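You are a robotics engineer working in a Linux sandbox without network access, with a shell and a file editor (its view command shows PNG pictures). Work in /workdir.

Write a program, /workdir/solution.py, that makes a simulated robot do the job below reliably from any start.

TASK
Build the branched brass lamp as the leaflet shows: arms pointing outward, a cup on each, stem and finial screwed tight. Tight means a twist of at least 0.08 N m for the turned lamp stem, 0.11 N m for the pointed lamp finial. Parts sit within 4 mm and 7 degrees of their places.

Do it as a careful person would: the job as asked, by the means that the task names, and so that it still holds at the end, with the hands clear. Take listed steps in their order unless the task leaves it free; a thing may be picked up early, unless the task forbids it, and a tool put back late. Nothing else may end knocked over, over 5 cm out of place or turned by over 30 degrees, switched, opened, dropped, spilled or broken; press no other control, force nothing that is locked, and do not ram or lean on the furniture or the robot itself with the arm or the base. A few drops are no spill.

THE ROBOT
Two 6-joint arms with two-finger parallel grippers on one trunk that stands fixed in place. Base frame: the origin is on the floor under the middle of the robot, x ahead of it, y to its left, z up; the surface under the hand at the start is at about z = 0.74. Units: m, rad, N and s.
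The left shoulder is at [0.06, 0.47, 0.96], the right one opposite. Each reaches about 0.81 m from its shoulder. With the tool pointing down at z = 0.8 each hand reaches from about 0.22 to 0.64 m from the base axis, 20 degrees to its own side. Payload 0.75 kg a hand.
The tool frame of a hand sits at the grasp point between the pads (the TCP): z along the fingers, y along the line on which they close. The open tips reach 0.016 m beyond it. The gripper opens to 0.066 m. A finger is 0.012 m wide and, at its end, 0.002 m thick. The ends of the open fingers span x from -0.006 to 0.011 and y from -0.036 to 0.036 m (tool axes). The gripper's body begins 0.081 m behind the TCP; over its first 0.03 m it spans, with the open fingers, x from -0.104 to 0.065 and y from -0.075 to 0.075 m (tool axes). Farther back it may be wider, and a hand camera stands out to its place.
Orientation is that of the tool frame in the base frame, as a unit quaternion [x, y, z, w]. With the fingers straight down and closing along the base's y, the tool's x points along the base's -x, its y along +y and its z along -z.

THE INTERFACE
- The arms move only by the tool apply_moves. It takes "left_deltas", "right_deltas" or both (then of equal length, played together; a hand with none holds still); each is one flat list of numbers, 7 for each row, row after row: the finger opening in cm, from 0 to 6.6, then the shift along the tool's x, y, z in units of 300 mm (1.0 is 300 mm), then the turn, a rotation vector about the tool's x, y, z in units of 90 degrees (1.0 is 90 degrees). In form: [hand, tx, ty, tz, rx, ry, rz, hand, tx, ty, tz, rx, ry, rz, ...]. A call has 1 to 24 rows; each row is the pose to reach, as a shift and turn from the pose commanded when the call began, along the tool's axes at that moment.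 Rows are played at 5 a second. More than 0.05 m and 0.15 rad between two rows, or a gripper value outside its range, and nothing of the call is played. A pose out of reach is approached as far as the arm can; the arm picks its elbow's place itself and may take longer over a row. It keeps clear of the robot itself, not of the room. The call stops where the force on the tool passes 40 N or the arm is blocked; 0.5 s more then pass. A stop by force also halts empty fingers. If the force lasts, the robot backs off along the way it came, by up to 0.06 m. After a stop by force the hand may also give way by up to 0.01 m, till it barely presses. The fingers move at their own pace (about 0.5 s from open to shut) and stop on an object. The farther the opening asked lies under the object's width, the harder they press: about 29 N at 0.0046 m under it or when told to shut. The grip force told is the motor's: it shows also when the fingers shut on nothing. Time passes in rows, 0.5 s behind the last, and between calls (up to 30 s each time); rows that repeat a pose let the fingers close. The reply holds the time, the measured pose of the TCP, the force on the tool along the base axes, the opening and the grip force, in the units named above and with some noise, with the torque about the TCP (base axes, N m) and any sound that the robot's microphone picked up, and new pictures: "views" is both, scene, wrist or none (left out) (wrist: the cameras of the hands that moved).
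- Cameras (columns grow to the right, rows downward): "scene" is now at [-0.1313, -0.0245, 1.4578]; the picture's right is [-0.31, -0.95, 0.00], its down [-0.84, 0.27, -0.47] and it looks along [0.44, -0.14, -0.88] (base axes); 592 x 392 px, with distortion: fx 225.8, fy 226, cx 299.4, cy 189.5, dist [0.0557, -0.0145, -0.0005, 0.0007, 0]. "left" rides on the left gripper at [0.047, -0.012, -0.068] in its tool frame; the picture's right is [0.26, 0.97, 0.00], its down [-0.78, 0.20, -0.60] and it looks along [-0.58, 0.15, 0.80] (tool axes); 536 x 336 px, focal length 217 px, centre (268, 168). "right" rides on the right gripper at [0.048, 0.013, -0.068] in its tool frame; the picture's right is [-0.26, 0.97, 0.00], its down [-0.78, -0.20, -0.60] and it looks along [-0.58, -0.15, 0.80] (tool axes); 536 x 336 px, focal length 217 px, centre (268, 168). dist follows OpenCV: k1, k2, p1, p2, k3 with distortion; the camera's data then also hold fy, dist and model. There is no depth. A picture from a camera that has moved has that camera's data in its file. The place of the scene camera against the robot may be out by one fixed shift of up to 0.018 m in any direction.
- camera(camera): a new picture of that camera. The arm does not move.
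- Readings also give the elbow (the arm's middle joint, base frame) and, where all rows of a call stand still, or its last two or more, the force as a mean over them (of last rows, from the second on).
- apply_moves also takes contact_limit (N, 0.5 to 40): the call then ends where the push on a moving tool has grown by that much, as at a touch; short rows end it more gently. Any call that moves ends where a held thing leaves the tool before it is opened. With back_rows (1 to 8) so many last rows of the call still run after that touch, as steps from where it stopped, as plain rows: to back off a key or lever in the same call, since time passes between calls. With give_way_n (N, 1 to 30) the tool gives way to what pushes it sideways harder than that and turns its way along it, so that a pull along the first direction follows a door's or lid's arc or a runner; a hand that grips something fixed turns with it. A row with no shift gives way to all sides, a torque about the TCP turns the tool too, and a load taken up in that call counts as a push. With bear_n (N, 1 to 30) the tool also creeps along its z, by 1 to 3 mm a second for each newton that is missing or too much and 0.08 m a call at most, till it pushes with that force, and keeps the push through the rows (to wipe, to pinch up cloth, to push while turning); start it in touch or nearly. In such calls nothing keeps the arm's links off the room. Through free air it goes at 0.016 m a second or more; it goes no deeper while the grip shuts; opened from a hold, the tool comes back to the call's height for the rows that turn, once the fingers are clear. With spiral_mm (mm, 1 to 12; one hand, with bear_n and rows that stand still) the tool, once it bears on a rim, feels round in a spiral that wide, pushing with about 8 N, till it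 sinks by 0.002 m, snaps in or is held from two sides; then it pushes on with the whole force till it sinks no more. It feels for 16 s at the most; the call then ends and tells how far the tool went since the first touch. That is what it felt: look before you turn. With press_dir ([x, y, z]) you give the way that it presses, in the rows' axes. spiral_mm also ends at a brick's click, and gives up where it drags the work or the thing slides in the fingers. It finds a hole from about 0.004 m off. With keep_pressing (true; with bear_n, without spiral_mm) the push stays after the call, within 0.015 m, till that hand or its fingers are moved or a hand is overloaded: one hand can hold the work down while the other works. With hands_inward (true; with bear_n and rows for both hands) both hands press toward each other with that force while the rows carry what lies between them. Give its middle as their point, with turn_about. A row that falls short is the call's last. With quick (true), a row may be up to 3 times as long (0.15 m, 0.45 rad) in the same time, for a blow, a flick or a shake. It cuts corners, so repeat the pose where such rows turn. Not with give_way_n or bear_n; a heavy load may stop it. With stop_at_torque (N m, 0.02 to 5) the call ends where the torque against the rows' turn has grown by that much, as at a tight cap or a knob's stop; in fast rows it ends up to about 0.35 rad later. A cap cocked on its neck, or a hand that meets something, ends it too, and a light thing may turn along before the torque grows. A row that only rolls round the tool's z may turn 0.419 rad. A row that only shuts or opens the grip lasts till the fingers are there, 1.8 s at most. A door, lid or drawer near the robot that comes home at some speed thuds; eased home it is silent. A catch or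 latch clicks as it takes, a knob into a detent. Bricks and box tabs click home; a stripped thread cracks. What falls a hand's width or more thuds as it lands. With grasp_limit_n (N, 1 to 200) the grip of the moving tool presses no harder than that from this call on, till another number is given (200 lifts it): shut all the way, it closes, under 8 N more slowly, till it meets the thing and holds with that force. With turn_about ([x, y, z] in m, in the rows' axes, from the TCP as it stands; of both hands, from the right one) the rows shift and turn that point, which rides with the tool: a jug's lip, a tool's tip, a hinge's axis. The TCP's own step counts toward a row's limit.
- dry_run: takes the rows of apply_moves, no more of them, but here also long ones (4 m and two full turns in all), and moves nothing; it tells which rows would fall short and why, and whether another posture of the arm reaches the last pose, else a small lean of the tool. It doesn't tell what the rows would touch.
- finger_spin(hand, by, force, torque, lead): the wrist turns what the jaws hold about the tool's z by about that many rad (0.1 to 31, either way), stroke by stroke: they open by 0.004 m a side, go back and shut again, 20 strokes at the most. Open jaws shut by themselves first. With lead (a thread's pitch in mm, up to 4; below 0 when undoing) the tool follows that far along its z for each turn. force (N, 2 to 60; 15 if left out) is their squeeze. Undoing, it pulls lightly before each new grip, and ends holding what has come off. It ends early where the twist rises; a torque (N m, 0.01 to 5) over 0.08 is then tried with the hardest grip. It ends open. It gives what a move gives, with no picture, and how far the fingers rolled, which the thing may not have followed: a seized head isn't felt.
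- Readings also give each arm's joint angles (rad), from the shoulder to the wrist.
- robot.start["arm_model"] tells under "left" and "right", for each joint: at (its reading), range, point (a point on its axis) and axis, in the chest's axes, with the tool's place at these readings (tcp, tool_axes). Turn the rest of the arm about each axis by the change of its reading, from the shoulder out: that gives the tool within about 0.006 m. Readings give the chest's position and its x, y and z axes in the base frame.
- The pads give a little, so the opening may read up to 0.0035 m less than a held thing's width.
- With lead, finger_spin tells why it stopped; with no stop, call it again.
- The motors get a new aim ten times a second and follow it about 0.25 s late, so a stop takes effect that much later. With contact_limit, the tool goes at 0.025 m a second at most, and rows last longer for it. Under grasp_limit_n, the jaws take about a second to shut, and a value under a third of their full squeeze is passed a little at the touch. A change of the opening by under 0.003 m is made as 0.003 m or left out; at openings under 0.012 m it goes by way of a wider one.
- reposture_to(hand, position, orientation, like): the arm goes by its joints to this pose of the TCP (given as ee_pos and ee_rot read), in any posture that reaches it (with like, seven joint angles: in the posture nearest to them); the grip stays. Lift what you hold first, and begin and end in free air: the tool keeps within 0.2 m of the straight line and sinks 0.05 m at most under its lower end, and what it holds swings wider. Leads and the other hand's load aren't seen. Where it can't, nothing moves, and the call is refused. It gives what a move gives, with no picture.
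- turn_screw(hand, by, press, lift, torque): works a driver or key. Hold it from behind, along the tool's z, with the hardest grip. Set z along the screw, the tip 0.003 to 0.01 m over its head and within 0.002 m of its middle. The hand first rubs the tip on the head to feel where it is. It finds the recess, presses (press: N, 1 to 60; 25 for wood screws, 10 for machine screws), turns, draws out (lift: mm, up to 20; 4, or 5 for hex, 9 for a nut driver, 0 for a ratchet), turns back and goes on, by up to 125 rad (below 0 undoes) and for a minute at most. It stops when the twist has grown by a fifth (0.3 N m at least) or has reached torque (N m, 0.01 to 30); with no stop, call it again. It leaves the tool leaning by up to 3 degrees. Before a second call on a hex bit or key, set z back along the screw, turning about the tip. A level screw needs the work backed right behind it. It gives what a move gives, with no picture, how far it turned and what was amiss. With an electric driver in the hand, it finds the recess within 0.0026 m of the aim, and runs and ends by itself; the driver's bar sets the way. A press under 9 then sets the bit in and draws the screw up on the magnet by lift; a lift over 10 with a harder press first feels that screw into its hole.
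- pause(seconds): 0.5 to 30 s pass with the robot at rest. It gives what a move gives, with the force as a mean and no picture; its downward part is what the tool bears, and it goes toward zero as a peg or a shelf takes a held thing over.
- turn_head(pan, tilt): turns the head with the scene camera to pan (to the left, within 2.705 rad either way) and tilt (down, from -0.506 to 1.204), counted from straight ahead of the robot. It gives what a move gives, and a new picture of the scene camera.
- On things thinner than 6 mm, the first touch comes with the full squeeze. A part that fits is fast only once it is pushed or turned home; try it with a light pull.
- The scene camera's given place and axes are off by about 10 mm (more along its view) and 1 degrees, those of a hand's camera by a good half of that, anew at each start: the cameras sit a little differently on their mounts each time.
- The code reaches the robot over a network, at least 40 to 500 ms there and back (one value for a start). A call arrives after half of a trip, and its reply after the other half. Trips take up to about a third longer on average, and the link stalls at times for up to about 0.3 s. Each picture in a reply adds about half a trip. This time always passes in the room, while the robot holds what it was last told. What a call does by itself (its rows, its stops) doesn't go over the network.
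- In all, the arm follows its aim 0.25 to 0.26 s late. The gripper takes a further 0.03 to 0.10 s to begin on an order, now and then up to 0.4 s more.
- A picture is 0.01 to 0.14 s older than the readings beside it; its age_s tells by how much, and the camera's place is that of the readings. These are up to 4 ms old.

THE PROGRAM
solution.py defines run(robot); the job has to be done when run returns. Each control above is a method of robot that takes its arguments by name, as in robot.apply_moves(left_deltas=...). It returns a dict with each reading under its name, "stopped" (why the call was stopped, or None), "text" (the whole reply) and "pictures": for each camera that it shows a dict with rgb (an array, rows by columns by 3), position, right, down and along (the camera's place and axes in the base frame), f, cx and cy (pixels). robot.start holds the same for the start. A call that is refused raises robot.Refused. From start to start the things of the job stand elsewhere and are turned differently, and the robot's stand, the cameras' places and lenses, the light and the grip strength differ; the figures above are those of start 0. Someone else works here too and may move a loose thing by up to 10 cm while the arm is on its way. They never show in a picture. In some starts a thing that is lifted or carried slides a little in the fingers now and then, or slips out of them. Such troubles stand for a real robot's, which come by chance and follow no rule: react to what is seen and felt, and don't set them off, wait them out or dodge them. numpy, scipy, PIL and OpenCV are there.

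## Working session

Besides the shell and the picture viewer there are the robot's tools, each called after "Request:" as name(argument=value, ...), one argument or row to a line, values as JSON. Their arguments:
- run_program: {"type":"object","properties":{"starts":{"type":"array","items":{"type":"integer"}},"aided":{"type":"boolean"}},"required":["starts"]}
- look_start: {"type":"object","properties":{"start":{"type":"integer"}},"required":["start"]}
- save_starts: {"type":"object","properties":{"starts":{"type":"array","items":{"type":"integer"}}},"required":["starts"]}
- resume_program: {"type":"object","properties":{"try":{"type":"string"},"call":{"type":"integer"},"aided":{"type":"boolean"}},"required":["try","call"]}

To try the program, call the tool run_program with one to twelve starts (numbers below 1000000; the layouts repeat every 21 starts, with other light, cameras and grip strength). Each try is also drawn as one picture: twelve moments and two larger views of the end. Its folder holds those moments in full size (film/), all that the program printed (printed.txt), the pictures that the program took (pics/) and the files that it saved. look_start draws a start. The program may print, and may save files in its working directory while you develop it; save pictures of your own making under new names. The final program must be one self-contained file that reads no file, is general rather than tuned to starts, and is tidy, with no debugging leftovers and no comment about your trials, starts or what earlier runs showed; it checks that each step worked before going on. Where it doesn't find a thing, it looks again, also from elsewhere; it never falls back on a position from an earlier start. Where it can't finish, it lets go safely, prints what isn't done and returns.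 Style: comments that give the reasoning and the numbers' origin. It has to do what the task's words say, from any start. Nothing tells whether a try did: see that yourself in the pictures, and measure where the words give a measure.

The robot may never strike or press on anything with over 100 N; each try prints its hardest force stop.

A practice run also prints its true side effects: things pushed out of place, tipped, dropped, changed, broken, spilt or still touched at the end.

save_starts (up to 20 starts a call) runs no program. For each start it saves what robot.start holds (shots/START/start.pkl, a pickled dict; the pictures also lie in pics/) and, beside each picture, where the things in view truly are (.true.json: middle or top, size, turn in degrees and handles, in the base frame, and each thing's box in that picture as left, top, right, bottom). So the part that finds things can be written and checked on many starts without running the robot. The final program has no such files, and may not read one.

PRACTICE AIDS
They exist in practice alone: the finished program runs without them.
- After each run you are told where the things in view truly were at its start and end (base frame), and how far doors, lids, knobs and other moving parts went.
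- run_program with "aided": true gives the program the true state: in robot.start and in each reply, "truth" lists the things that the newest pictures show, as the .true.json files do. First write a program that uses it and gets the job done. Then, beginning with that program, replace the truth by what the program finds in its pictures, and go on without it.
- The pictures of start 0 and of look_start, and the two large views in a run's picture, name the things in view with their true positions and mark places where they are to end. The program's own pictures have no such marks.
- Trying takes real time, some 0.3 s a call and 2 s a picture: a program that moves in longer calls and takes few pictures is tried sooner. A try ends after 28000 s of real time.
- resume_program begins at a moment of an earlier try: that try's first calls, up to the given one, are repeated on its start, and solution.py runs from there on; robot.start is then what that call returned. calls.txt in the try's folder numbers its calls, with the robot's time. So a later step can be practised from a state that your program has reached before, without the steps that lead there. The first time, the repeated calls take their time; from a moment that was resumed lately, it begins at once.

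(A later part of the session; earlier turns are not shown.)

View /workdir/view/a.png

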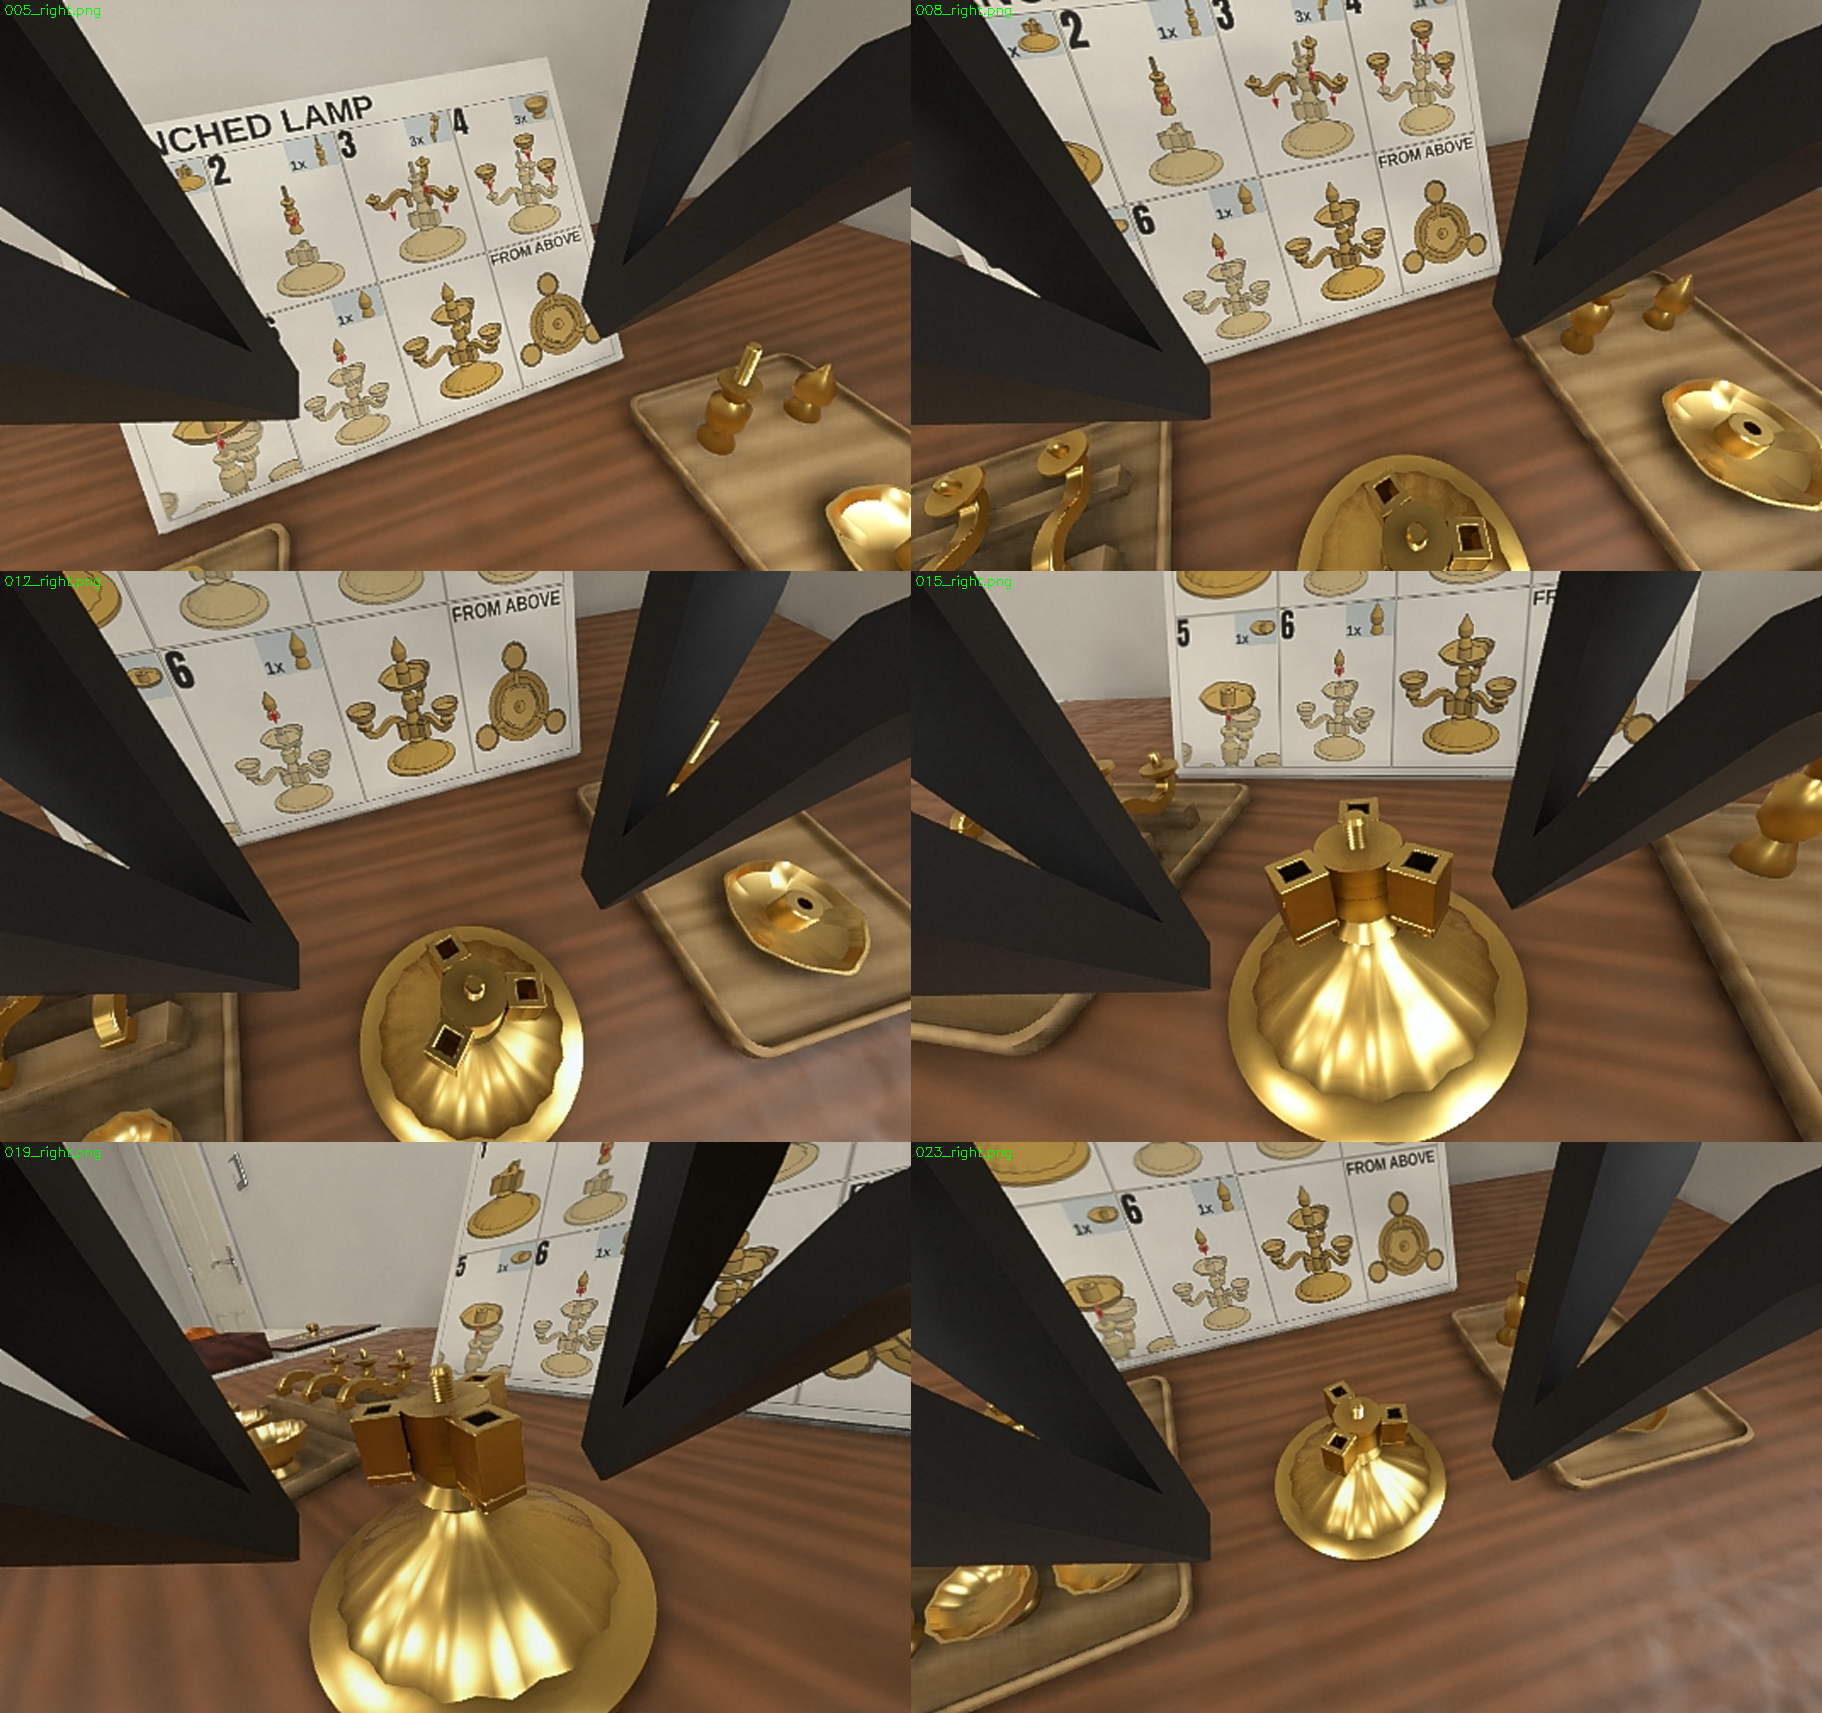

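View /workdir/view/b.png

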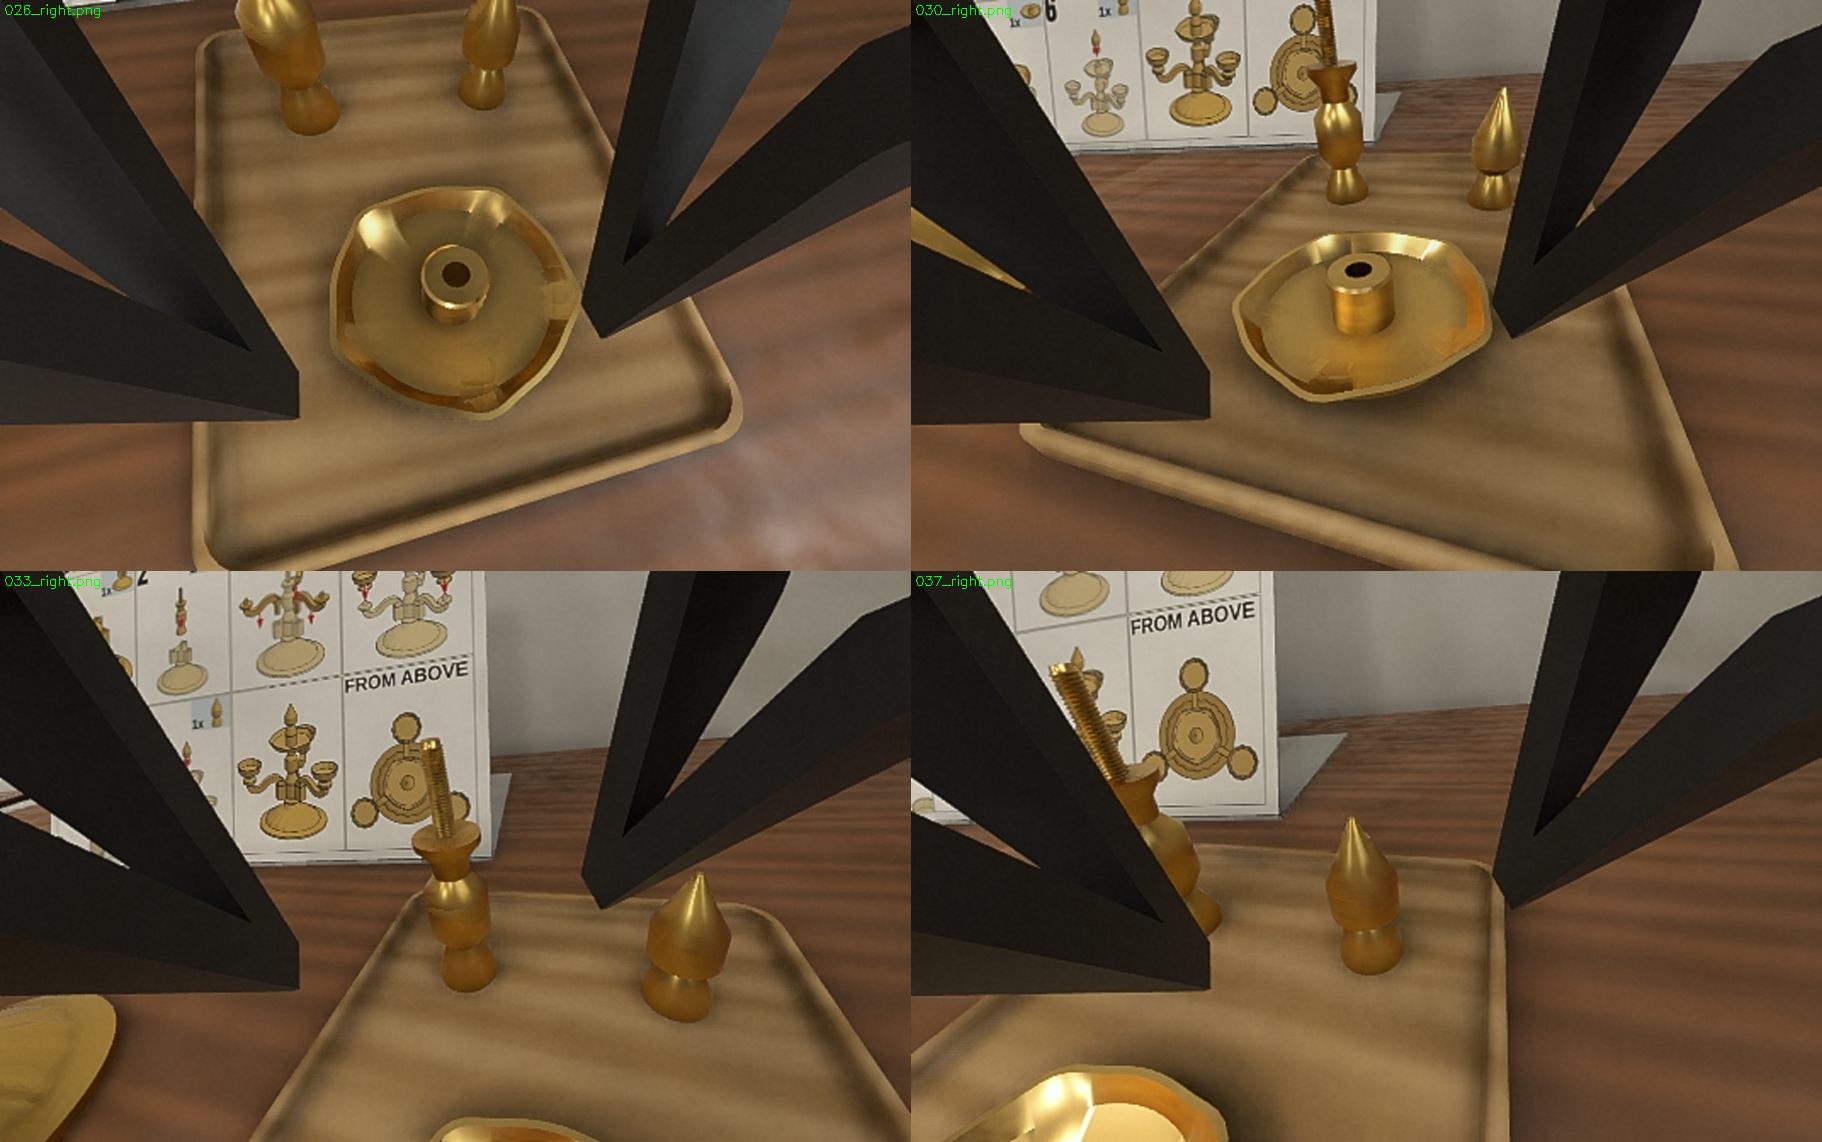

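View /workdir/view/c.png

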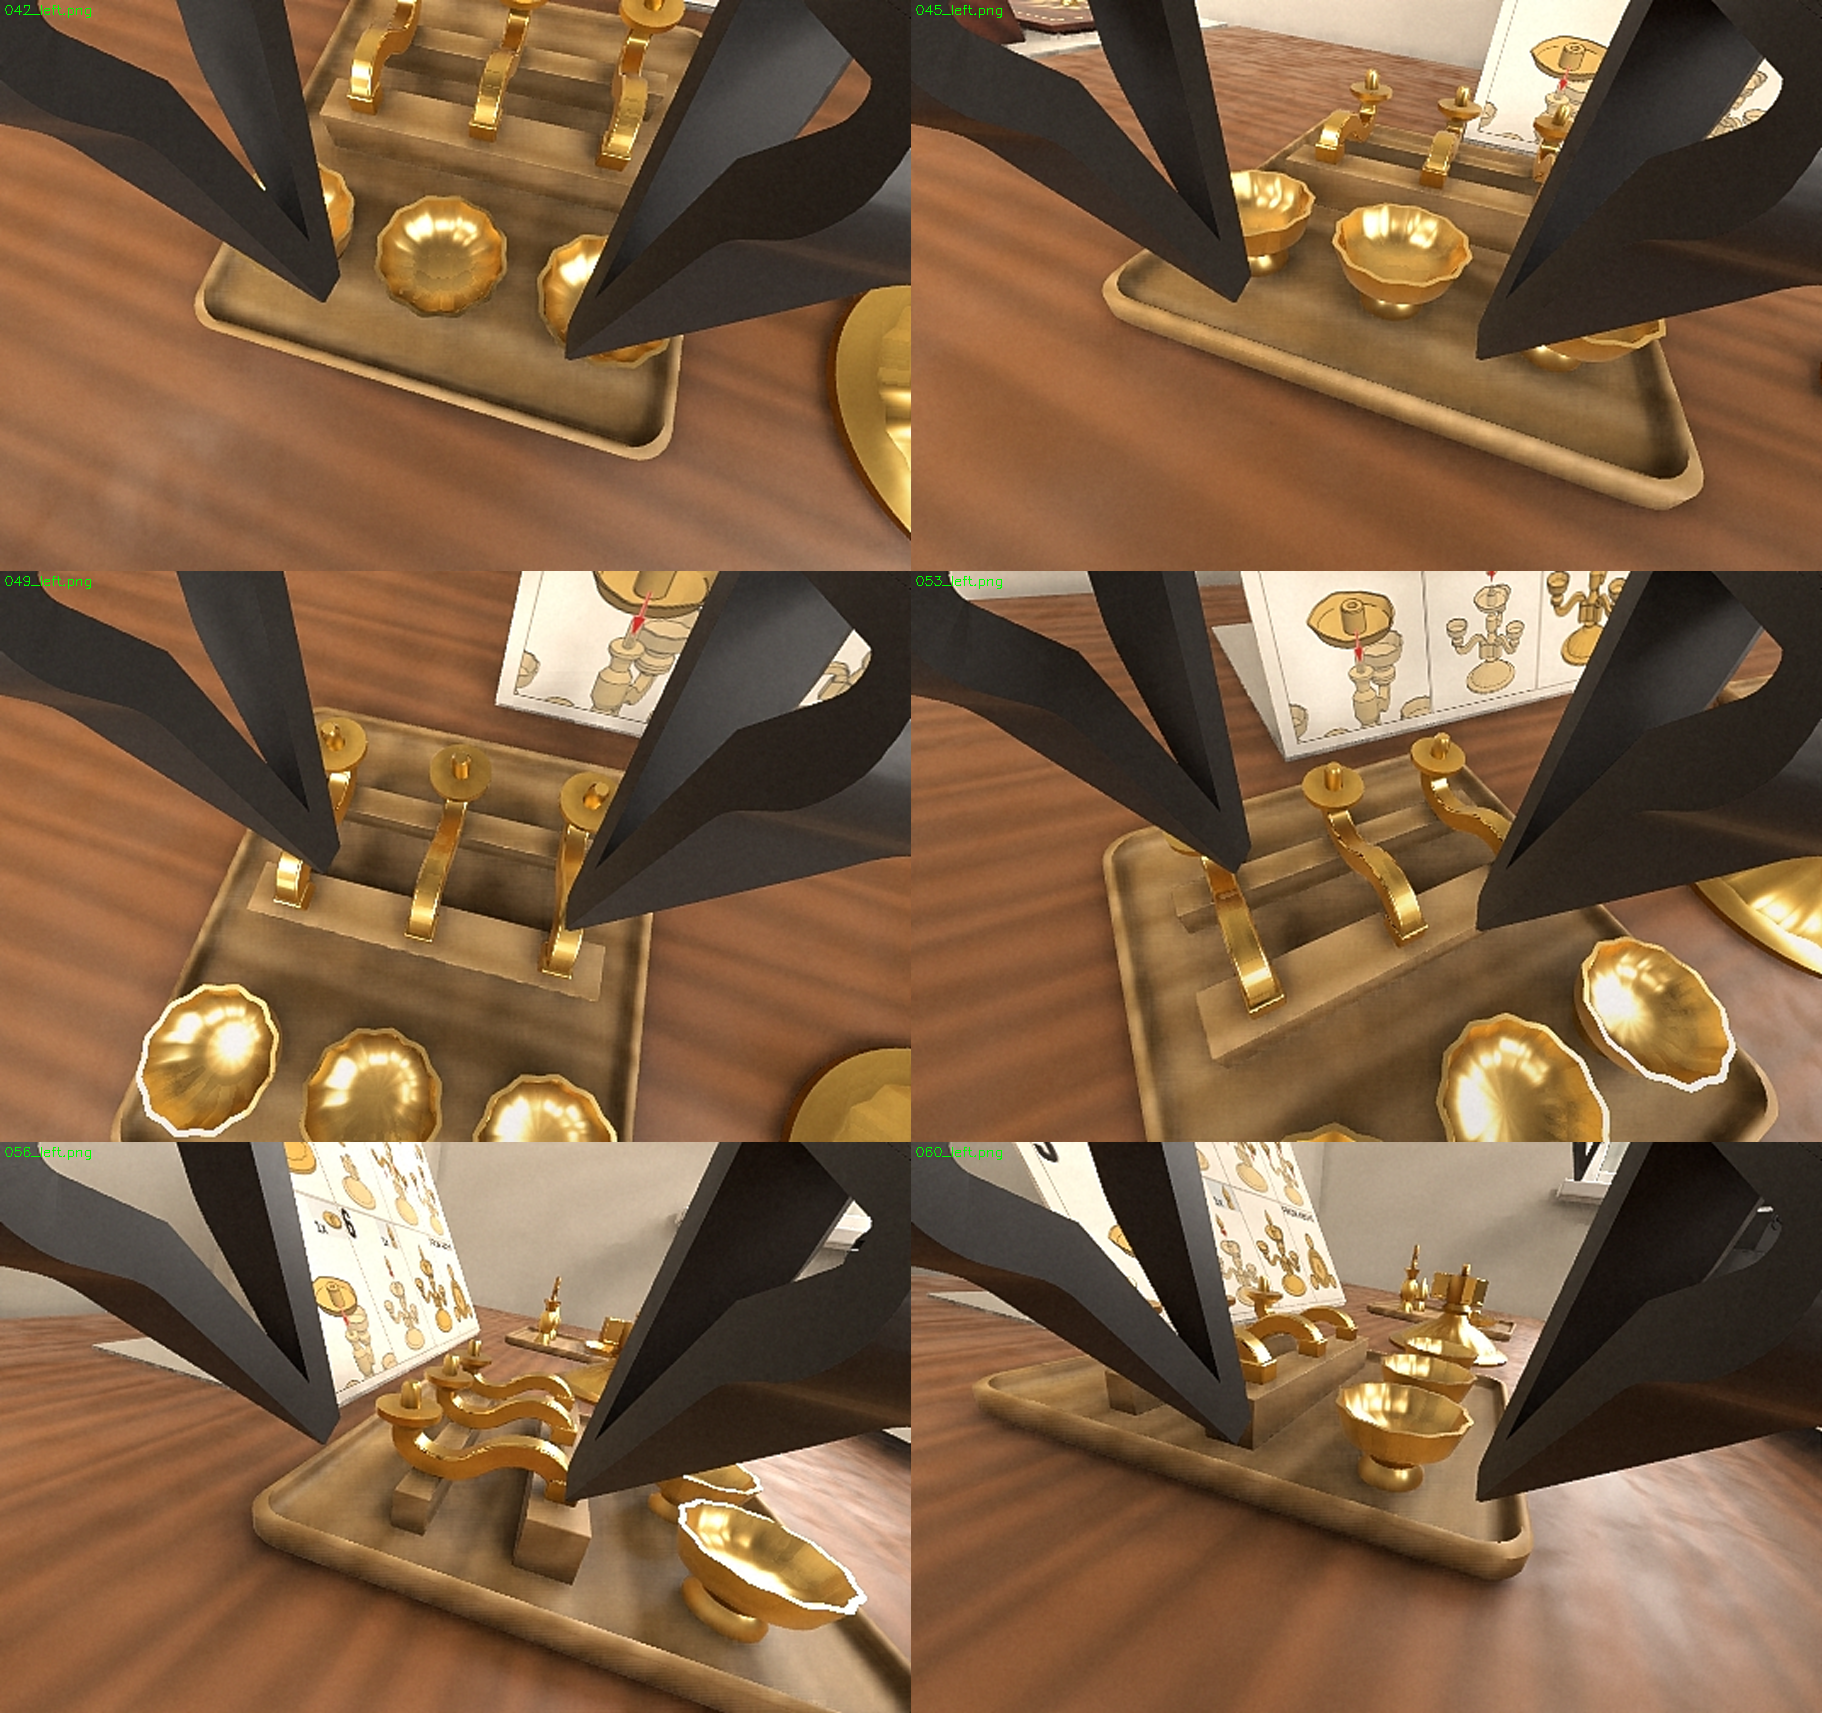

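```bash
cd /workdir; cat > /tmp/a.py <<'E'
import pickle, json, numpy as np
L=pickle.load(open('runs/002_start0/log.pkl','rb'))
print(L[2][2]['text']); print([k for k in L[2][2]])
for i in range(20):
    t={}
    for c in ['scene']:
        for x in json.load(open(f'shots/{i}/pics/000_{c}.true.json'))['things']: t.setdefault(x['name'],[]).append(x)
    s=pickle.load(open(f'shots/{i}/start.pkl','rb'))
    def r(x): 
        c=np.array(x['centre'][:2]); return '%.2f/%.2f'%(np.linalg.norm(c-[0.06,0.47]),np.linalg.norm(c-[0.06,-0.47]))
    print(i,s['chest position'],s['head pan, tilt'],' | '.join(n.split()[-1]+' '+' '.join(r(x) for x in t[n]) for n in t if 'tray' not in n and 'leaf' not in n and 'lamp' in n))
E
python3 /tmp/a.py; cat runs/002_start0/calls.txt | head -5 | cut -c1-300
```

```text
time: 4.3
left_ee_pos: [0.3497, 0.3483, 0.9967]
left_ee_rot: [-0.001, 1.0, 0.0, -0.006]
left_ft_force: [5.1, -2.5, 0.9]
left_wrist_torque: [0.1, 0.19, 0.01]
left_gripper_width: 0.0659
left_grasp_force: 0.0
left_joint angles: [0.394, -0.117, 0.0, 1.918, 0.005, 1.351, 0.394]
left_elbow: [0.082, 0.461, 1.265]
right_ee_pos: [0.482, -0.0281, 0.9877]
right_ee_rot: [0.0, 0.985, 0.002, 0.173]
right_ft_force: [-4.4, -5.7, -0.1]
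right_wrist_torque: [0.19, -0.06, 0.05]
right_gripper_width: 0.0659
right_grasp_force: 0.0
right_joint angles: [0.894, 0.969, 0.0, 0.283, -0.267, 1.662, 0.838]
right_elbow: [0.236, -0.2512, 1.0812]
right hand out of reach, approached as far as the arm can: row 7 (row 7: the arm is stretched; short by 0.033 m and 0.052 rad)
right joints allow a turn about the tool's z of: [2.094, -3.84]
chest position: [0.0001, -0.0, 0.9602]
chest axes: [[1.0, 0.0, 0.0], [0.0, 1.0, 0.0], [0.0, 0.0, 1.0]]
head pan, tilt: [-0.312, 1.086]
['stopped', 'text', 'time', 'left_ee_pos', 'left_ee_rot', 'left_ft_force', 'left_wrist_torque', 'left_gripper_width', 'left_grasp_force', 'left_joint angles', 'left_elbow', 'right_ee_pos', 'right_ee_rot', 'right_ft_force', 'right_wrist_torque', 'right_gripper_width', 'right_grasp_force', 'right_joint angles', 'right_elbow', 'right hand out of reach, approached as far as the arm can', "right joints allow a turn about the tool's z of", 'chest position', 'chest axes', 'head pan, tilt', 'truth', 'pictures']
0 [0.0001, -0.0, 0.9602] [-0.312, 1.086] foot 0.63/0.58 | arm 0.51/0.86 0.54/0.82 0.57/0.77 | cup 0.42/0.81 0.46/0.76 0.50/0.71 | dish 0.82/0.44 | stem 0.85/0.54 | finial 0.91/0.51
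1 [0.0001, 0.0002, 0.96] [-0.316, 0.862] foot 0.80/0.45 | arm 0.63/0.72 0.66/0.67 0.70/0.63 | cup 0.54/0.67 0.59/0.62 0.63/0.56 | dish 0.97/0.39 | stem 0.98/0.50 | finial 1.05/0.49
2 [-0.0, -0.0, 0.96] [0.175, 0.766] foot 0.66/0.63 | arm 0.56/0.91 0.58/0.86 0.60/0.81 | cup 0.47/0.87 0.49/0.81 0.52/0.76 | dish 0.85/0.48 | stem 0.84/0.59 | finial 0.91/0.58
3 [0.0001, 0.0001, 0.96] [-0.154, 0.723] foot 0.70/0.64 | arm 0.56/0.89 0.58/0.85 0.62/0.81 | cup 0.47/0.83 0.50/0.78 0.55/0.74 | dish 0.84/0.50 | stem 0.87/0.61 | finial 0.93/0.57
4 [-0.0001, -0.0, 0.9601] [-0.182, 0.735] foot 0.77/0.50 | arm 0.57/0.75 0.61/0.71 0.65/0.67 | cup 0.50/0.69 0.55/0.64 0.60/0.60 | dish 0.96/0.39 | stem 0.97/0.50 | finial 1.04/0.49
5 [0.0001, -0.0001, 0.9599] [-0.248, 0.986] foot 0.79/0.46 | arm 0.63/0.70 0.66/0.66 0.70/0.61 | cup 0.55/0.66 0.59/0.61 0.63/0.55 | dish 1.01/0.38 | stem 0.97/0.46 | finial 1.05/0.49
6 [0.0, -0.0001, 0.9599] [-0.333, 0.993] foot 0.77/0.51 | arm 0.56/0.75 0.60/0.71 0.65/0.68 | cup 0.49/0.69 0.54/0.64 0.60/0.60 | dish 0.93/0.40 | stem 0.94/0.50 | finial 1.01/0.49
7 [0.0, 0.0001, 0.96] [-0.393, 0.941] foot 0.78/0.57 | arm 0.58/0.83 0.61/0.79 0.65/0.75 | cup 0.50/0.78 0.54/0.73 0.58/0.68 | dish 0.94/0.44 | stem 0.95/0.55 | finial 1.02/0.54
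8 [0.0002, 0.0002, 0.96] [-0.002, 0.698] foot 0.70/0.63 | arm 0.57/0.86 0.60/0.81 0.62/0.77 | cup 0.48/0.81 0.51/0.76 0.55/0.70 | dish 0.87/0.48 | stem 0.87/0.58 | finial 0.95/0.57
9 [-0.0, 0.0001, 0.9599] [0.243, 0.766] foot 0.66/0.64 | arm 0.54/0.90 0.57/0.86 0.60/0.82 | cup 0.45/0.84 0.49/0.79 0.53/0.74 | dish 0.84/0.48 | stem 0.87/0.59 | finial 0.93/0.56
10 [0.0, 0.0, 0.96] [-0.124, 0.972] foot 0.74/0.56 | arm 0.60/0.81 0.62/0.77 0.65/0.73 | cup 0.51/0.77 0.54/0.71 0.58/0.66 | dish 0.94/0.45 | stem 0.97/0.55 | finial 1.03/0.53
11 [0.0, 0.0, 0.9599] [0.147, 0.756] foot 0.69/0.62 | arm 0.57/0.87 0.59/0.82 0.62/0.78 | cup 0.48/0.82 0.51/0.77 0.54/0.71 | dish 0.88/0.47 | stem 0.92/0.58 | finial 0.98/0.55
12 [0.0001, 0.0, 0.96] [0.058, 1.019] foot 0.67/0.63 | arm 0.53/0.91 0.56/0.87 0.59/0.83 | cup 0.45/0.85 0.48/0.80 0.52/0.75 | dish 0.81/0.50 | stem 0.84/0.61 | finial 0.91/0.57
13 [-0.0003, -0.0, 0.9602] [-0.038, 0.738] foot 0.78/0.57 | arm 0.64/0.77 0.67/0.73 0.70/0.69 | cup 0.55/0.73 0.59/0.67 0.62/0.62 | dish 0.98/0.44 | stem 0.99/0.54 | finial 1.06/0.53
14 [0.0, -0.0002, 0.9599] [0.216, 0.738] foot 0.67/0.66 | arm 0.54/0.90 0.57/0.86 0.60/0.82 | cup 0.45/0.85 0.48/0.80 0.52/0.75 | dish 0.83/0.50 | stem 0.87/0.60 | finial 0.93/0.56
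15 [0.0, 0.0, 0.96] [-0.206, 0.761] foot 0.67/0.62 | arm 0.55/0.91 0.57/0.86 0.60/0.82 | cup 0.46/0.86 0.48/0.81 0.52/0.75 | dish 0.84/0.49 | stem 0.86/0.60 | finial 0.93/0.57
16 [0.0001, -0.0, 0.96] [-0.304, 1.03] foot 0.73/0.51 | arm 0.59/0.73 0.63/0.69 0.67/0.65 | cup 0.52/0.68 0.56/0.62 0.61/0.58 | dish 0.93/0.41 | stem 0.95/0.51 | finial 1.02/0.49
17 [-0.0, -0.0, 0.96] [0.297, 0.742] foot 0.63/0.60 | arm 0.50/0.88 0.53/0.83 0.56/0.79 | cup 0.41/0.84 0.44/0.78 0.48/0.73 | dish 0.83/0.43 | stem 0.85/0.54 | finial 0.92/0.51
18 [0.0001, 0.0001, 0.9598] [-0.415, 0.972] foot 0.78/0.54 | arm 0.61/0.78 0.65/0.75 0.69/0.71 | cup 0.54/0.72 0.58/0.67 0.63/0.63 | dish 0.96/0.45 | stem 0.97/0.55 | finial 1.04/0.55
19 [-0.0002, -0.0, 0.96] [-0.213, 0.976] foot 0.73/0.50 | arm 0.58/0.75 0.61/0.71 0.65/0.67 | cup 0.50/0.70 0.54/0.65 0.59/0.60 | dish 0.94/0.40 | stem 0.94/0.50 | finial 1.01/0.50
1 1.9 s apply_moves
2 4.3 s apply_moves
3 5.3 s apply_moves
4 5.7 s camera
5 7.0 s apply_moves
```

```bash
cd /workdir; cat > /tmp/a.py <<'E'
import pickle, json, numpy as np
from scipy.spatial.transform import Rotation as Rot
np.set_printoptions(precision=4,suppress=True,linewidth=150)
L=pickle.load(open('runs/002_start0/log.pkl','rb'))
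M=L[0][2]['arm_model']
def fk(m,q):
    p=np.array(m['tcp']); R=np.array(m['tool_axes']).T
    pts=[]
    for j in [6,5,4,3,1,0]:
        a=np.array(m['axis'][j]); a/=np.linalg.norm(a)
        Q=Rot.from_rotvec(a*(q[j]-m['at'][j])).as_matrix()
        c=np.array(m['point'][j]); p=c+Q@(p-c); R=Q@R
        pts=[c+Q@(x-c) for x in pts]+[c]
    return p+[0,0,0.96],R,pts
for h in ['left','right']:
    print(h,fk(M[h],np.zeros(7)))
    for n,k,o in L[::4]:
        if 'time' not in o: continue
        p,R,_=fk(M[h],o[h+'_joint angles'])
        print((p-o[h+'_ee_pos'])*1e3, np.degrees(Rot.from_matrix(R@Rot.from_quat(o[h+'_ee_rot']).as_matrix().T).as_rotvec()), o['chest position'])
for i in range(1,4):
    s=pickle.load(open(f'shots/{i}/start.pkl','rb'))
    for h in ['left','right']:
        p,R,pts=fk(s['arm_model'][h],np.zeros(7)); print(h,p,R.ravel())
        c=s['pictures'][h]; Rt=Rot.from_quat(s[h+'_ee_rot']).as_matrix()
        print('  cam',Rt.T@(c['position']-s[h+'_ee_pos']),Rt.T@c['right'],Rt.T@c['along'])
E
python3 /tmp/a.py
```

```text
left (array([0.1196, 0.47  , 1.7597]), array([[ 1.    ,  0.0008, -0.0007],
       [-0.0007,  1.    ,  0.    ],
       [ 0.0008,  0.    ,  1.    ]]), [array([0.1196, 0.47  , 0.7047]), array([0.1196, 0.4699, 0.5999]), array([0.1196, 0.47  , 0.4999]), array([0.1196, 0.47  , 0.3   ]), array([ 0.06,  0.47, -0.  ]), array([ 0.06  ,  0.47  , -0.0481])])
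[0.0159 0.1592 0.1269] [ 0.0097  0.1062 -0.0192] [0.0001, -0.0, 0.9602]
[0.0296 0.2155 0.031 ] [-0.0247 -0.074   0.0031] [0.0001, -0.0, 0.9602]
[ 0.0296  0.2155 -0.069 ] [ 0.0898 -0.0739  0.0025] [0.0001, -0.0, 0.9602]
[0.0296 0.2155 0.031 ] [ 0.0898 -0.0739  0.0025] [0.0001, -0.0, 0.9602]
[0.0296 0.2155 0.031 ] [ 0.0898 -0.0739  0.0025] [0.0001, -0.0, 0.9602]
[0.0296 0.2155 0.031 ] [ 0.0898 -0.0739  0.0025] [0.0001, -0.0, 0.9602]
[ 0.0522 -0.0478  0.5487] [-0.1388  0.0166  0.1407] [0.0001, -0.0, 0.9602]
[-0.0003  0.146  -0.4043] [ 0.0196 -0.042   0.0679] [0.0001, -0.0, 0.9602]
[ 0.1367  0.5027 -0.1313] [ 0.0637  0.0164 -0.0529] [0.0001, -0.0, 0.9602]
right (array([ 0.1195, -0.47  ,  1.7597]), array([[ 1.    , -0.0007, -0.0008],
       [ 0.0007,  1.    ,  0.    ],
       [ 0.0009, -0.    ,  1.    ]]), [array([ 0.1195, -0.47  ,  0.7048]), array([ 0.1195, -0.47  ,  0.6   ]), array([ 0.1195, -0.47  ,  0.5   ]), array([ 0.1196, -0.47  ,  0.3   ]), array([ 0.06, -0.47,  0.  ]), array([ 0.06 , -0.47 , -0.048])])
[ 0.2413 -0.1038  0.2388] [0.0323 0.0406 0.0145] [0.0001, -0.0, 0.9602]
[ 0.1202 -0.2415 -0.0129] [ 0.0548  0.0172 -0.0366] [0.0001, -0.0, 0.9602]
[ 0.091  -0.2308 -0.8111] [-0.116  -0.0629 -0.0783] [0.0001, -0.0, 0.9602]
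[ 0.213  -0.4273  0.0813] [ 0.0276 -0.0017 -0.0283] [0.0001, -0.0, 0.9602]
[-0.2751 -0.4414 -0.487 ] [-0.0576  0.0453 -0.0659] [0.0001, -0.0, 0.9602]
[ 0.0428  0.0156 -0.2472] [-0.1184  0.032   0.0557] [0.0001, -0.0, 0.9602]
[ 0.0532 -0.2196 -0.502 ] [-0.0486  0.1377  0.0539] [0.0001, -0.0, 0.9602]
[-0.0228 -0.0405 -0.5025] [0.0025 0.1593 0.0396] [0.0001, -0.0, 0.9602]
[-0.0228 -0.0405 -0.6025] [0.0025 0.1593 0.0396] [0.0001, -0.0, 0.9602]
left [0.1195 0.47   1.7597] [ 1.      0.0007 -0.0007 -0.0007  1.      0.      0.0007  0.      1.    ]
  cam [ 0.0473 -0.0116 -0.067 ] [0.2548 0.967  0.0022] [-0.5762  0.15    0.8034]
right [ 0.1194 -0.47    1.7597] [ 1.     -0.001  -0.0008  0.001   1.     -0.0001  0.0008  0.0001  1.    ]
  cam [ 0.0472  0.0119 -0.0684] [-0.2578  0.9663  0.0014] [-0.5766 -0.1549  0.8021]
left [0.1195 0.47   1.7598] [ 1.      0.0007 -0.0008 -0.0007  1.     -0.      0.0009 -0.      1.    ]
  cam [ 0.0469 -0.0118 -0.067 ] [ 0.2561  0.9667 -0.0007] [-0.5758  0.1531  0.8032]
right [ 0.1194 -0.4699  1.7597] [ 1.     -0.0007 -0.0009  0.0007  1.      0.      0.0009 -0.0001  1.    ]
  cam [ 0.0474  0.0117 -0.0685] [-0.2566  0.9665  0.0011] [-0.5758 -0.1538  0.803 ]
left [0.1195 0.47   1.7599] [ 1.      0.0007 -0.0008 -0.0008  1.     -0.0001  0.0008  0.0001  1.    ]
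  cam [ 0.047  -0.0121 -0.067 ] [ 0.2559  0.9667 -0.001 ] [-0.5754  0.1531  0.8035]
right [ 0.1194 -0.47    1.7597] [ 1.     -0.0009 -0.0009  0.0009  1.     -0.0001  0.0009  0.0001  1.    ]
  cam [ 0.0469  0.0117 -0.0685] [-0.2577  0.9662 -0.0005] [-0.5763 -0.1533  0.8027]
```

```bash
cd /workdir; cat > dev/base.py <<'E'
import numpy as np, pickle, os
from scipy.spatial.transform import Rotation as Rot
np.set_printoptions(precision=4,suppress=True,linewidth=160)
DOWN=np.array([[-1.,0,0],[0,1,0],[0,0,-1]])
def Rz(a): c,s=np.cos(a),np.sin(a); return np.array([[c,-s,0],[s,c,0],[0,0,1.]])
def Ry(a): c,s=np.cos(a),np.sin(a); return np.array([[c,0,s],[0,1.,0],[-s,0,c]])
def Rx(a): c,s=np.cos(a),np.sin(a); return np.array([[1.,0,0],[0,c,-s],[0,s,c]])
def logR(R): return Rot.from_matrix(R).as_rotvec()
def expR(w): return Rot.from_rotvec(w).as_matrix()
SG={'left':-1.,'right':1.}
SH={'left':np.array([0.06,0.47,0.96]),'right':np.array([0.06,-0.47,0.96])}
LO=np.array([-3.054,-1.815,0.035,-3.054,-1.832,-3.054]); HI=np.array([3.054,1.221,3.106,3.054,2.199,3.054])
UP=np.array([0.05955,0,0.3]); L3=0.1997
def fk(h,q):
    s=SG[h]; A=Rz(s*q[0])@Ry(q[1]); B=A@Ry(q[2]); R=B@Rz(s*q[3])@Ry(q[4])@Rz(s*q[5])
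    return SH[h]+A@UP+B[:,2]*0.3+R[:,2]*L3,R
def ik(h,p,R):
    s=SG[h]; w=p-R[:,2]*L3-SH[h]; r=np.hypot(w[0],w[1]); d=np.hypot(r,w[2]); l1=np.linalg.norm(UP); off=np.arctan2(UP[0],UP[2])
    c=(d*d-l1*l1-0.09)/(0.6*l1)
    if abs(c)>1: return None
    e=np.arccos(c); q0=s*np.arctan2(w[1],w[0])
    q1=np.arctan2(r,w[2])-np.arctan2(0.3*np.sin(e),l1+0.3*np.cos(e))-off; q2=e+off
    W=(Rz(s*q0)@Ry(q1+q2)).T@R
    return np.array([q0,q1,q2,s*np.arctan2(W[1,2],W[0,2]),np.arccos(np.clip(W[2,2],-1,1)),s*np.arctan2(W[2,1],-W[2,0])])
def jac(h,q):
    p,R=fk(h,q); J=np.zeros((6,6))
    for j in range(6):
        e=np.zeros(6); e[j]=1e-6; p1,R1=fk(h,q+e); J[:3,j]=(p1-p)/1e-6; J[3:,j]=logR(R1@R.T)/1e-6
    return J
def meas(o,h): return np.array(o[h+'_ee_pos']),Rot.from_quat(o[h+'_ee_rot']).as_matrix()
def joints(o,h):
    q=np.array(o[h+'_joint angles'])[[0,1,3,4,5,6]]
    p,R=meas(o,h); p=p-(np.array(o['chest position'])-[0,0,0.96])*0; p0,R0=fk(h,q); J=jac(h,q)
    A=np.vstack([J[:3]/1e-4,J[3:]/7e-4,np.eye(6)/4e-4]); b=np.r_[(p-p0)/1e-4,logR(R@R0.T)/7e-4,np.zeros(6)]
    return q+np.linalg.lstsq(A,b,rcond=None)[0]
class Dev:
    def __init__(s,robot):
        s.r=robot; s.last=robot.start; s.log=[('start',{},robot.start)]
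        s.grip={h:(6.6 if robot.start[h+'_gripper_width']>0.06 else 0.0) for h in('left','right')}
        s.cmd={h:s.pose(h) for h in SG}
    def call(s,name,tag='',**k):
        o=getattr(s.r,name)(**k)
        if 'left_ee_pos' in o: s.last=o
        s.log.append((name+':'+tag,dict(k,cmd=dict(s.cmd)),o)); return o
    def save(s): pickle.dump(s.log,open('log.pkl','wb'))
    def pose(s,h): return meas(s.last,h)
    def play(s,h,poses,tag='',**k):
        p0,R0=s.cmd[h]; rows=[]
        for p,R in poses: rows+=[s.grip[h],*(R0.T@(p-p0)/0.3),*(logR(R0.T@R)/(np.pi/2))]
        s.cmd[h]=poses[-1]
        o=s.call('apply_moves',tag,**{h+'_deltas':[float(x) for x in rows]},**k)
        if o['stopped'] or 'bear_n' in k or 'give_way_n' in k: s.cmd[h]=s.pose(h)
        return o
    def go(s,h,p,R,step=0.04,astep=0.14,hold=0,tag='',quiet=False,**k):
        p=np.array(p,float); p0,R0=s.cmd[h]
        q=ik(h,p,R)
        if q is None or (q<LO).any() or (q>HI).any():
            print('UNREACHABLE',tag,h,p,q); return None
        d=p-p0; w=logR(R0.T@R)
        n=max(1,int(np.ceil(max(np.linalg.norm(d)/step,np.linalg.norm(w)/astep))))
        P=[(p0+d*i/n,R0@expR(w*i/n)) for i in list(range(1,n+1))+[n]*hold]
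        for i in range(0,len(P),20):
            o=s.play(h,P[i:i+20],tag,**k)
            if o['stopped']: break
        if not quiet: s.show(h,tag,p,R)
        return o
    def show(s,h,tag,p,R):
        p1,R1=s.pose(h); o=s.last
        print(tag,h,'t',o['time'],'err mm',np.round((p1-p)*1e3,1),'deg',np.round(np.degrees(logR(R1@R.T)),1),'F',o[h+'_ft_force'],'T',o[h+'_wrist_torque'],'w',o[h+'_gripper_width'],o['stopped'])
    def shot(s,h,tag=''): return s.call('camera',tag,camera=h)
    def setgrip(s,h,w,**k):
        s.grip[h]=w; return s.play(h,[s.cmd[h]]*2,'grip',**k)
CAM={'left':np.array([0.047,-0.012,-0.068]),'right':np.array([0.048,0.013,-0.068])}
ALONG={'left':np.array([-0.58,0.15,0.80]),'right':np.array([-0.58,-0.15,0.80])}
def things(o):
    t={}
    for x in o['truth']: t.setdefault(x['name'],[]).append(x)
    return t
def viewpose(h,target,dist,yaw,pitch):
    R=Rz(np.radians(yaw))@Ry(-np.radians(pitch))@DOWN
    a=ALONG[h]/np.linalg.norm(ALONG[h])
    return np.array(target)-R@(CAM[h]+a*dist),R
E
cat > dev/e2.py <<'E'
def run(robot):
    d=Dev(robot)
    try:
        d.go('left',[0.35,0.35,1.0],DOWN)
        h='right'
        for pos in ([0.34,-0.05,0.92],[0.42,-0.3,0.9]):
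            d.go(h,pos,DOWN)
            q0=ik(h,*d.cmd[h])
            for k in [1,2,3,4,5,6,5,4,3,2,1,0,-1,-2,-3,-4,-5,-6,-5,-4,-3,-2,-1,0,1,2,3]:
                q=q0+k*0.004
                d.play(h,[fk(h,q)],'fric')
                print(k,(joints(d.last,h)-q0)*1e3,d.last[h+'_ft_force'],d.last[h+'_wrist_torque'])
            d.call('pause',seconds=3); print('pause',(joints(d.last,h)-q0)*1e3)
            for amp in (0.03,-0.03):
                P=[fk(h,q0+amp*(-1)**i*(1-i/12)) for i in range(13)]
                d.play(h,P,'dither'); print('dither',(joints(d.last,h)-q0)*1e3,d.last[h+'_ft_force'],d.last[h+'_wrist_torque'])
        # gripper photos
        T=np.array([0.33,-0.05,0.90])
        d.go('right',T,DOWN)
        p,R=viewpose('left',T+[0,0,0.08],0.30,-90,50); d.go('left',p,R)
        for yaw in (0,45,90,135,180):
            d.go('right',T,Rz(np.radians(yaw))@DOWN); d.shot('left','grip%d'%yaw)
        d.setgrip('right',0.0)
        d.go('right',T,Rz(np.radians(90))@DOWN); d.shot('left','shut')
        for w in (0.0,1.0,2.0,3.0,4.5,6.6):
            d.setgrip('right',w); d.shot('right','w%g'%w); print(d.last['right_gripper_width'])
        d.call('turn_head',pan=0,tilt=1.0)
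    finally:
        d.save()
E
cat dev/base.py dev/e2.py > solution.py
```

```text
(no output)
```

Request:
run_program(
  starts=[0],
  aided=true,
)

```text
start 0: the program crashed; ended at 38 s after 31 calls; force stops 0; side effects: none; picture: runs/003_start0/film.png
truly, at the start (base frame, m): brass lamp foot middle [0.445, -0.034, 0.783], turned -77.0 degrees; curved lamp arm middle [0.526, 0.252, 0.773], turned 3.0 degrees; small lamp cup middle [0.426, 0.254, 0.76], turned -87.0 degrees; curved lamp arm middle [0.529, 0.197, 0.773], turned 3.0 degrees; small lamp cup middle [0.429, 0.192, 0.76], turned -87.0 degrees; curved lamp arm middle [0.531, 0.142, 0.773], turned 3.0 degrees; small lamp cup middle [0.432, 0.131, 0.76], turned -87.0 degrees; five-spout lamp dish middle [0.441, -0.259, 0.756], turned -94.0 degrees; turned lamp stem middle [0.543, -0.225, 0.795], turned -94.0 degrees; pointed lamp finial middle [0.538, -0.305, 0.772], turned -94.0 degrees; lamp arm tray middle [0.489, 0.195, 0.753], turned -87.0 degrees; lamp stem tray middle [0.483, -0.262, 0.748], turned -94.0 degrees
truly, at the end (base frame, m): brass lamp foot middle [0.445, -0.034, 0.783], turned -77.0 degrees; curved lamp arm middle [0.526, 0.252, 0.773], turned 3.0 degrees; small lamp cup middle [0.426, 0.254, 0.76], turned -87.0 degrees; curved lamp arm middle [0.529, 0.197, 0.773], turned 3.0 degrees; small lamp cup middle [0.429, 0.192, 0.76], turned -87.0 degrees; curved lamp arm middle [0.531, 0.142, 0.773], turned 3.0 degrees; small lamp cup middle [0.432, 0.131, 0.76], turned -87.0 degrees; five-spout lamp dish middle [0.441, -0.259, 0.756], turned -94.0 degrees; turned lamp stem middle [0.543, -0.225, 0.795], turned -94.0 degrees; pointed lamp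 finial middle [0.538, -0.305, 0.772], turned -94.0 degrees; lamp stem tray middle [0.483, -0.262, 0.748], turned -94.0 degrees; lamp arm tray middle [0.489, 0.195, 0.753], turned -87.0 degrees; branched lamp leaflet middle [0.733, -0.008, 0.873], turned -88.0 degrees
 15.6607  3.7492 10.1163  9.7743  0.5562] [0.5, -0.2, -1.5] [-0.04, 0.13, -0.05]
0 [ 1.7776 16.0992  0.2537  7.3946  7.8677 -1.7893] [-1.8, -2.9, -2.3] [0.05, 0.13, -0.06]
-1 [-3.6159 16.2414 -5.4708  4.9401  4.1468 -6.7563] [0.5, 2.5, -1.8] [-0.17, 0.17, -0.03]
-2 [-5.8561 16.2193 -8.7434 -3.1683 -1.3371 -8.8911] [-0.8, 0.1, -2.3] [-0.14, 0.14, -0.02]
-3 [-12.0291  16.1622 -22.3787  -2.8971  -0.7073 -14.1995] [-0.1, 0.0, -2.1] [0.01, 0.05, -0.01]
-4 [-12.5096  13.3741 -22.1837 -10.2594  -3.2454 -15.9519] [1.8, 3.0, -2.3] [-0.09, 0.13, 0.01]
-5 [-16.2572   9.6581 -22.6981 -16.2696 -10.2194 -18.0758] [2.0, 3.4, -3.1] [-0.09, 0.15, -0.03]
-6 [-22.98     3.9478 -22.7847 -18.993  -16.9233 -26.3797] [1.5, 2.4, -2.9] [-0.07, 0.15, -0.01]
-5 [-22.8211   2.5299 -22.7567 -18.7716 -18.4863 -26.3462] [3.0, 4.7, -1.8] [-0.02, -0.04, 0.02]
-4 [-20.5409   3.0149 -22.8066 -12.408  -18.6737 -24.6067] [5.8, 7.7, 0.4] [-0.13, 0.03, 0.04]
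-3 [-14.9217   2.7612 -22.836   -9.3613 -11.6724 -20.8516] [3.4, 4.1, -0.5] [0.11, -0.16, 0.04]
-2 [-12.314    2.7515 -14.3646  -5.2864 -10.0458 -15.6603] [2.3, 2.8, -0.1] [0.14, -0.19, 0.03]
-1 [ -8.7823   2.7442  -5.8332  -2.0916  -6.7015 -13.9302] [0.8, 1.1, -0.6] [0.05, -0.14, 0.05]
0 [-5.115   3.0338 -5.6318  2.1594 -3.4114 -1.7362] [2.8, 4.1, 1.4] [0.01, -0.05, 0.07]
1 [ 1.5725  2.7488 -0.9512  3.3913  0.4663  3.6168] [2.0, 3.2, 1.2] [0.07, -0.12, 0.03]
2 [ 4.6522  2.9297 -0.2815  8.5595  7.8373  5.1353] [-0.4, -0.6, 1.0] [0.05, -0.14, 0.02]
3 [ 6.7677  2.8615 10.2538 13.7511  7.548   5.3802] [1.7, 1.5, 2.3] [-0.08, -0.01, 0.05]
pause [ 7.1856  2.945  10.3964 13.9187  7.5717  5.4741]
Traceback (most recent call last):
  File "solution.py", line 98, in run
    d.play(h,P,'dither'); print('dither',(joints(d.last,h)-q0)*1e3,d.last[h+'_ft_force'],d.last[h+'_wrist_torque'])
    ~~~~~~^^^^^^^^^^^^^^
  File "solution.py", line 51, in play
    o=s.call('apply_moves',tag,**{h+'_deltas':[float(x) for x in rows]},**k)
  File "solution.py", line 42, in call
    o=getattr(s.r,name)(**k)
Refused: row 2 steps farther than a row can; nothing moved
```

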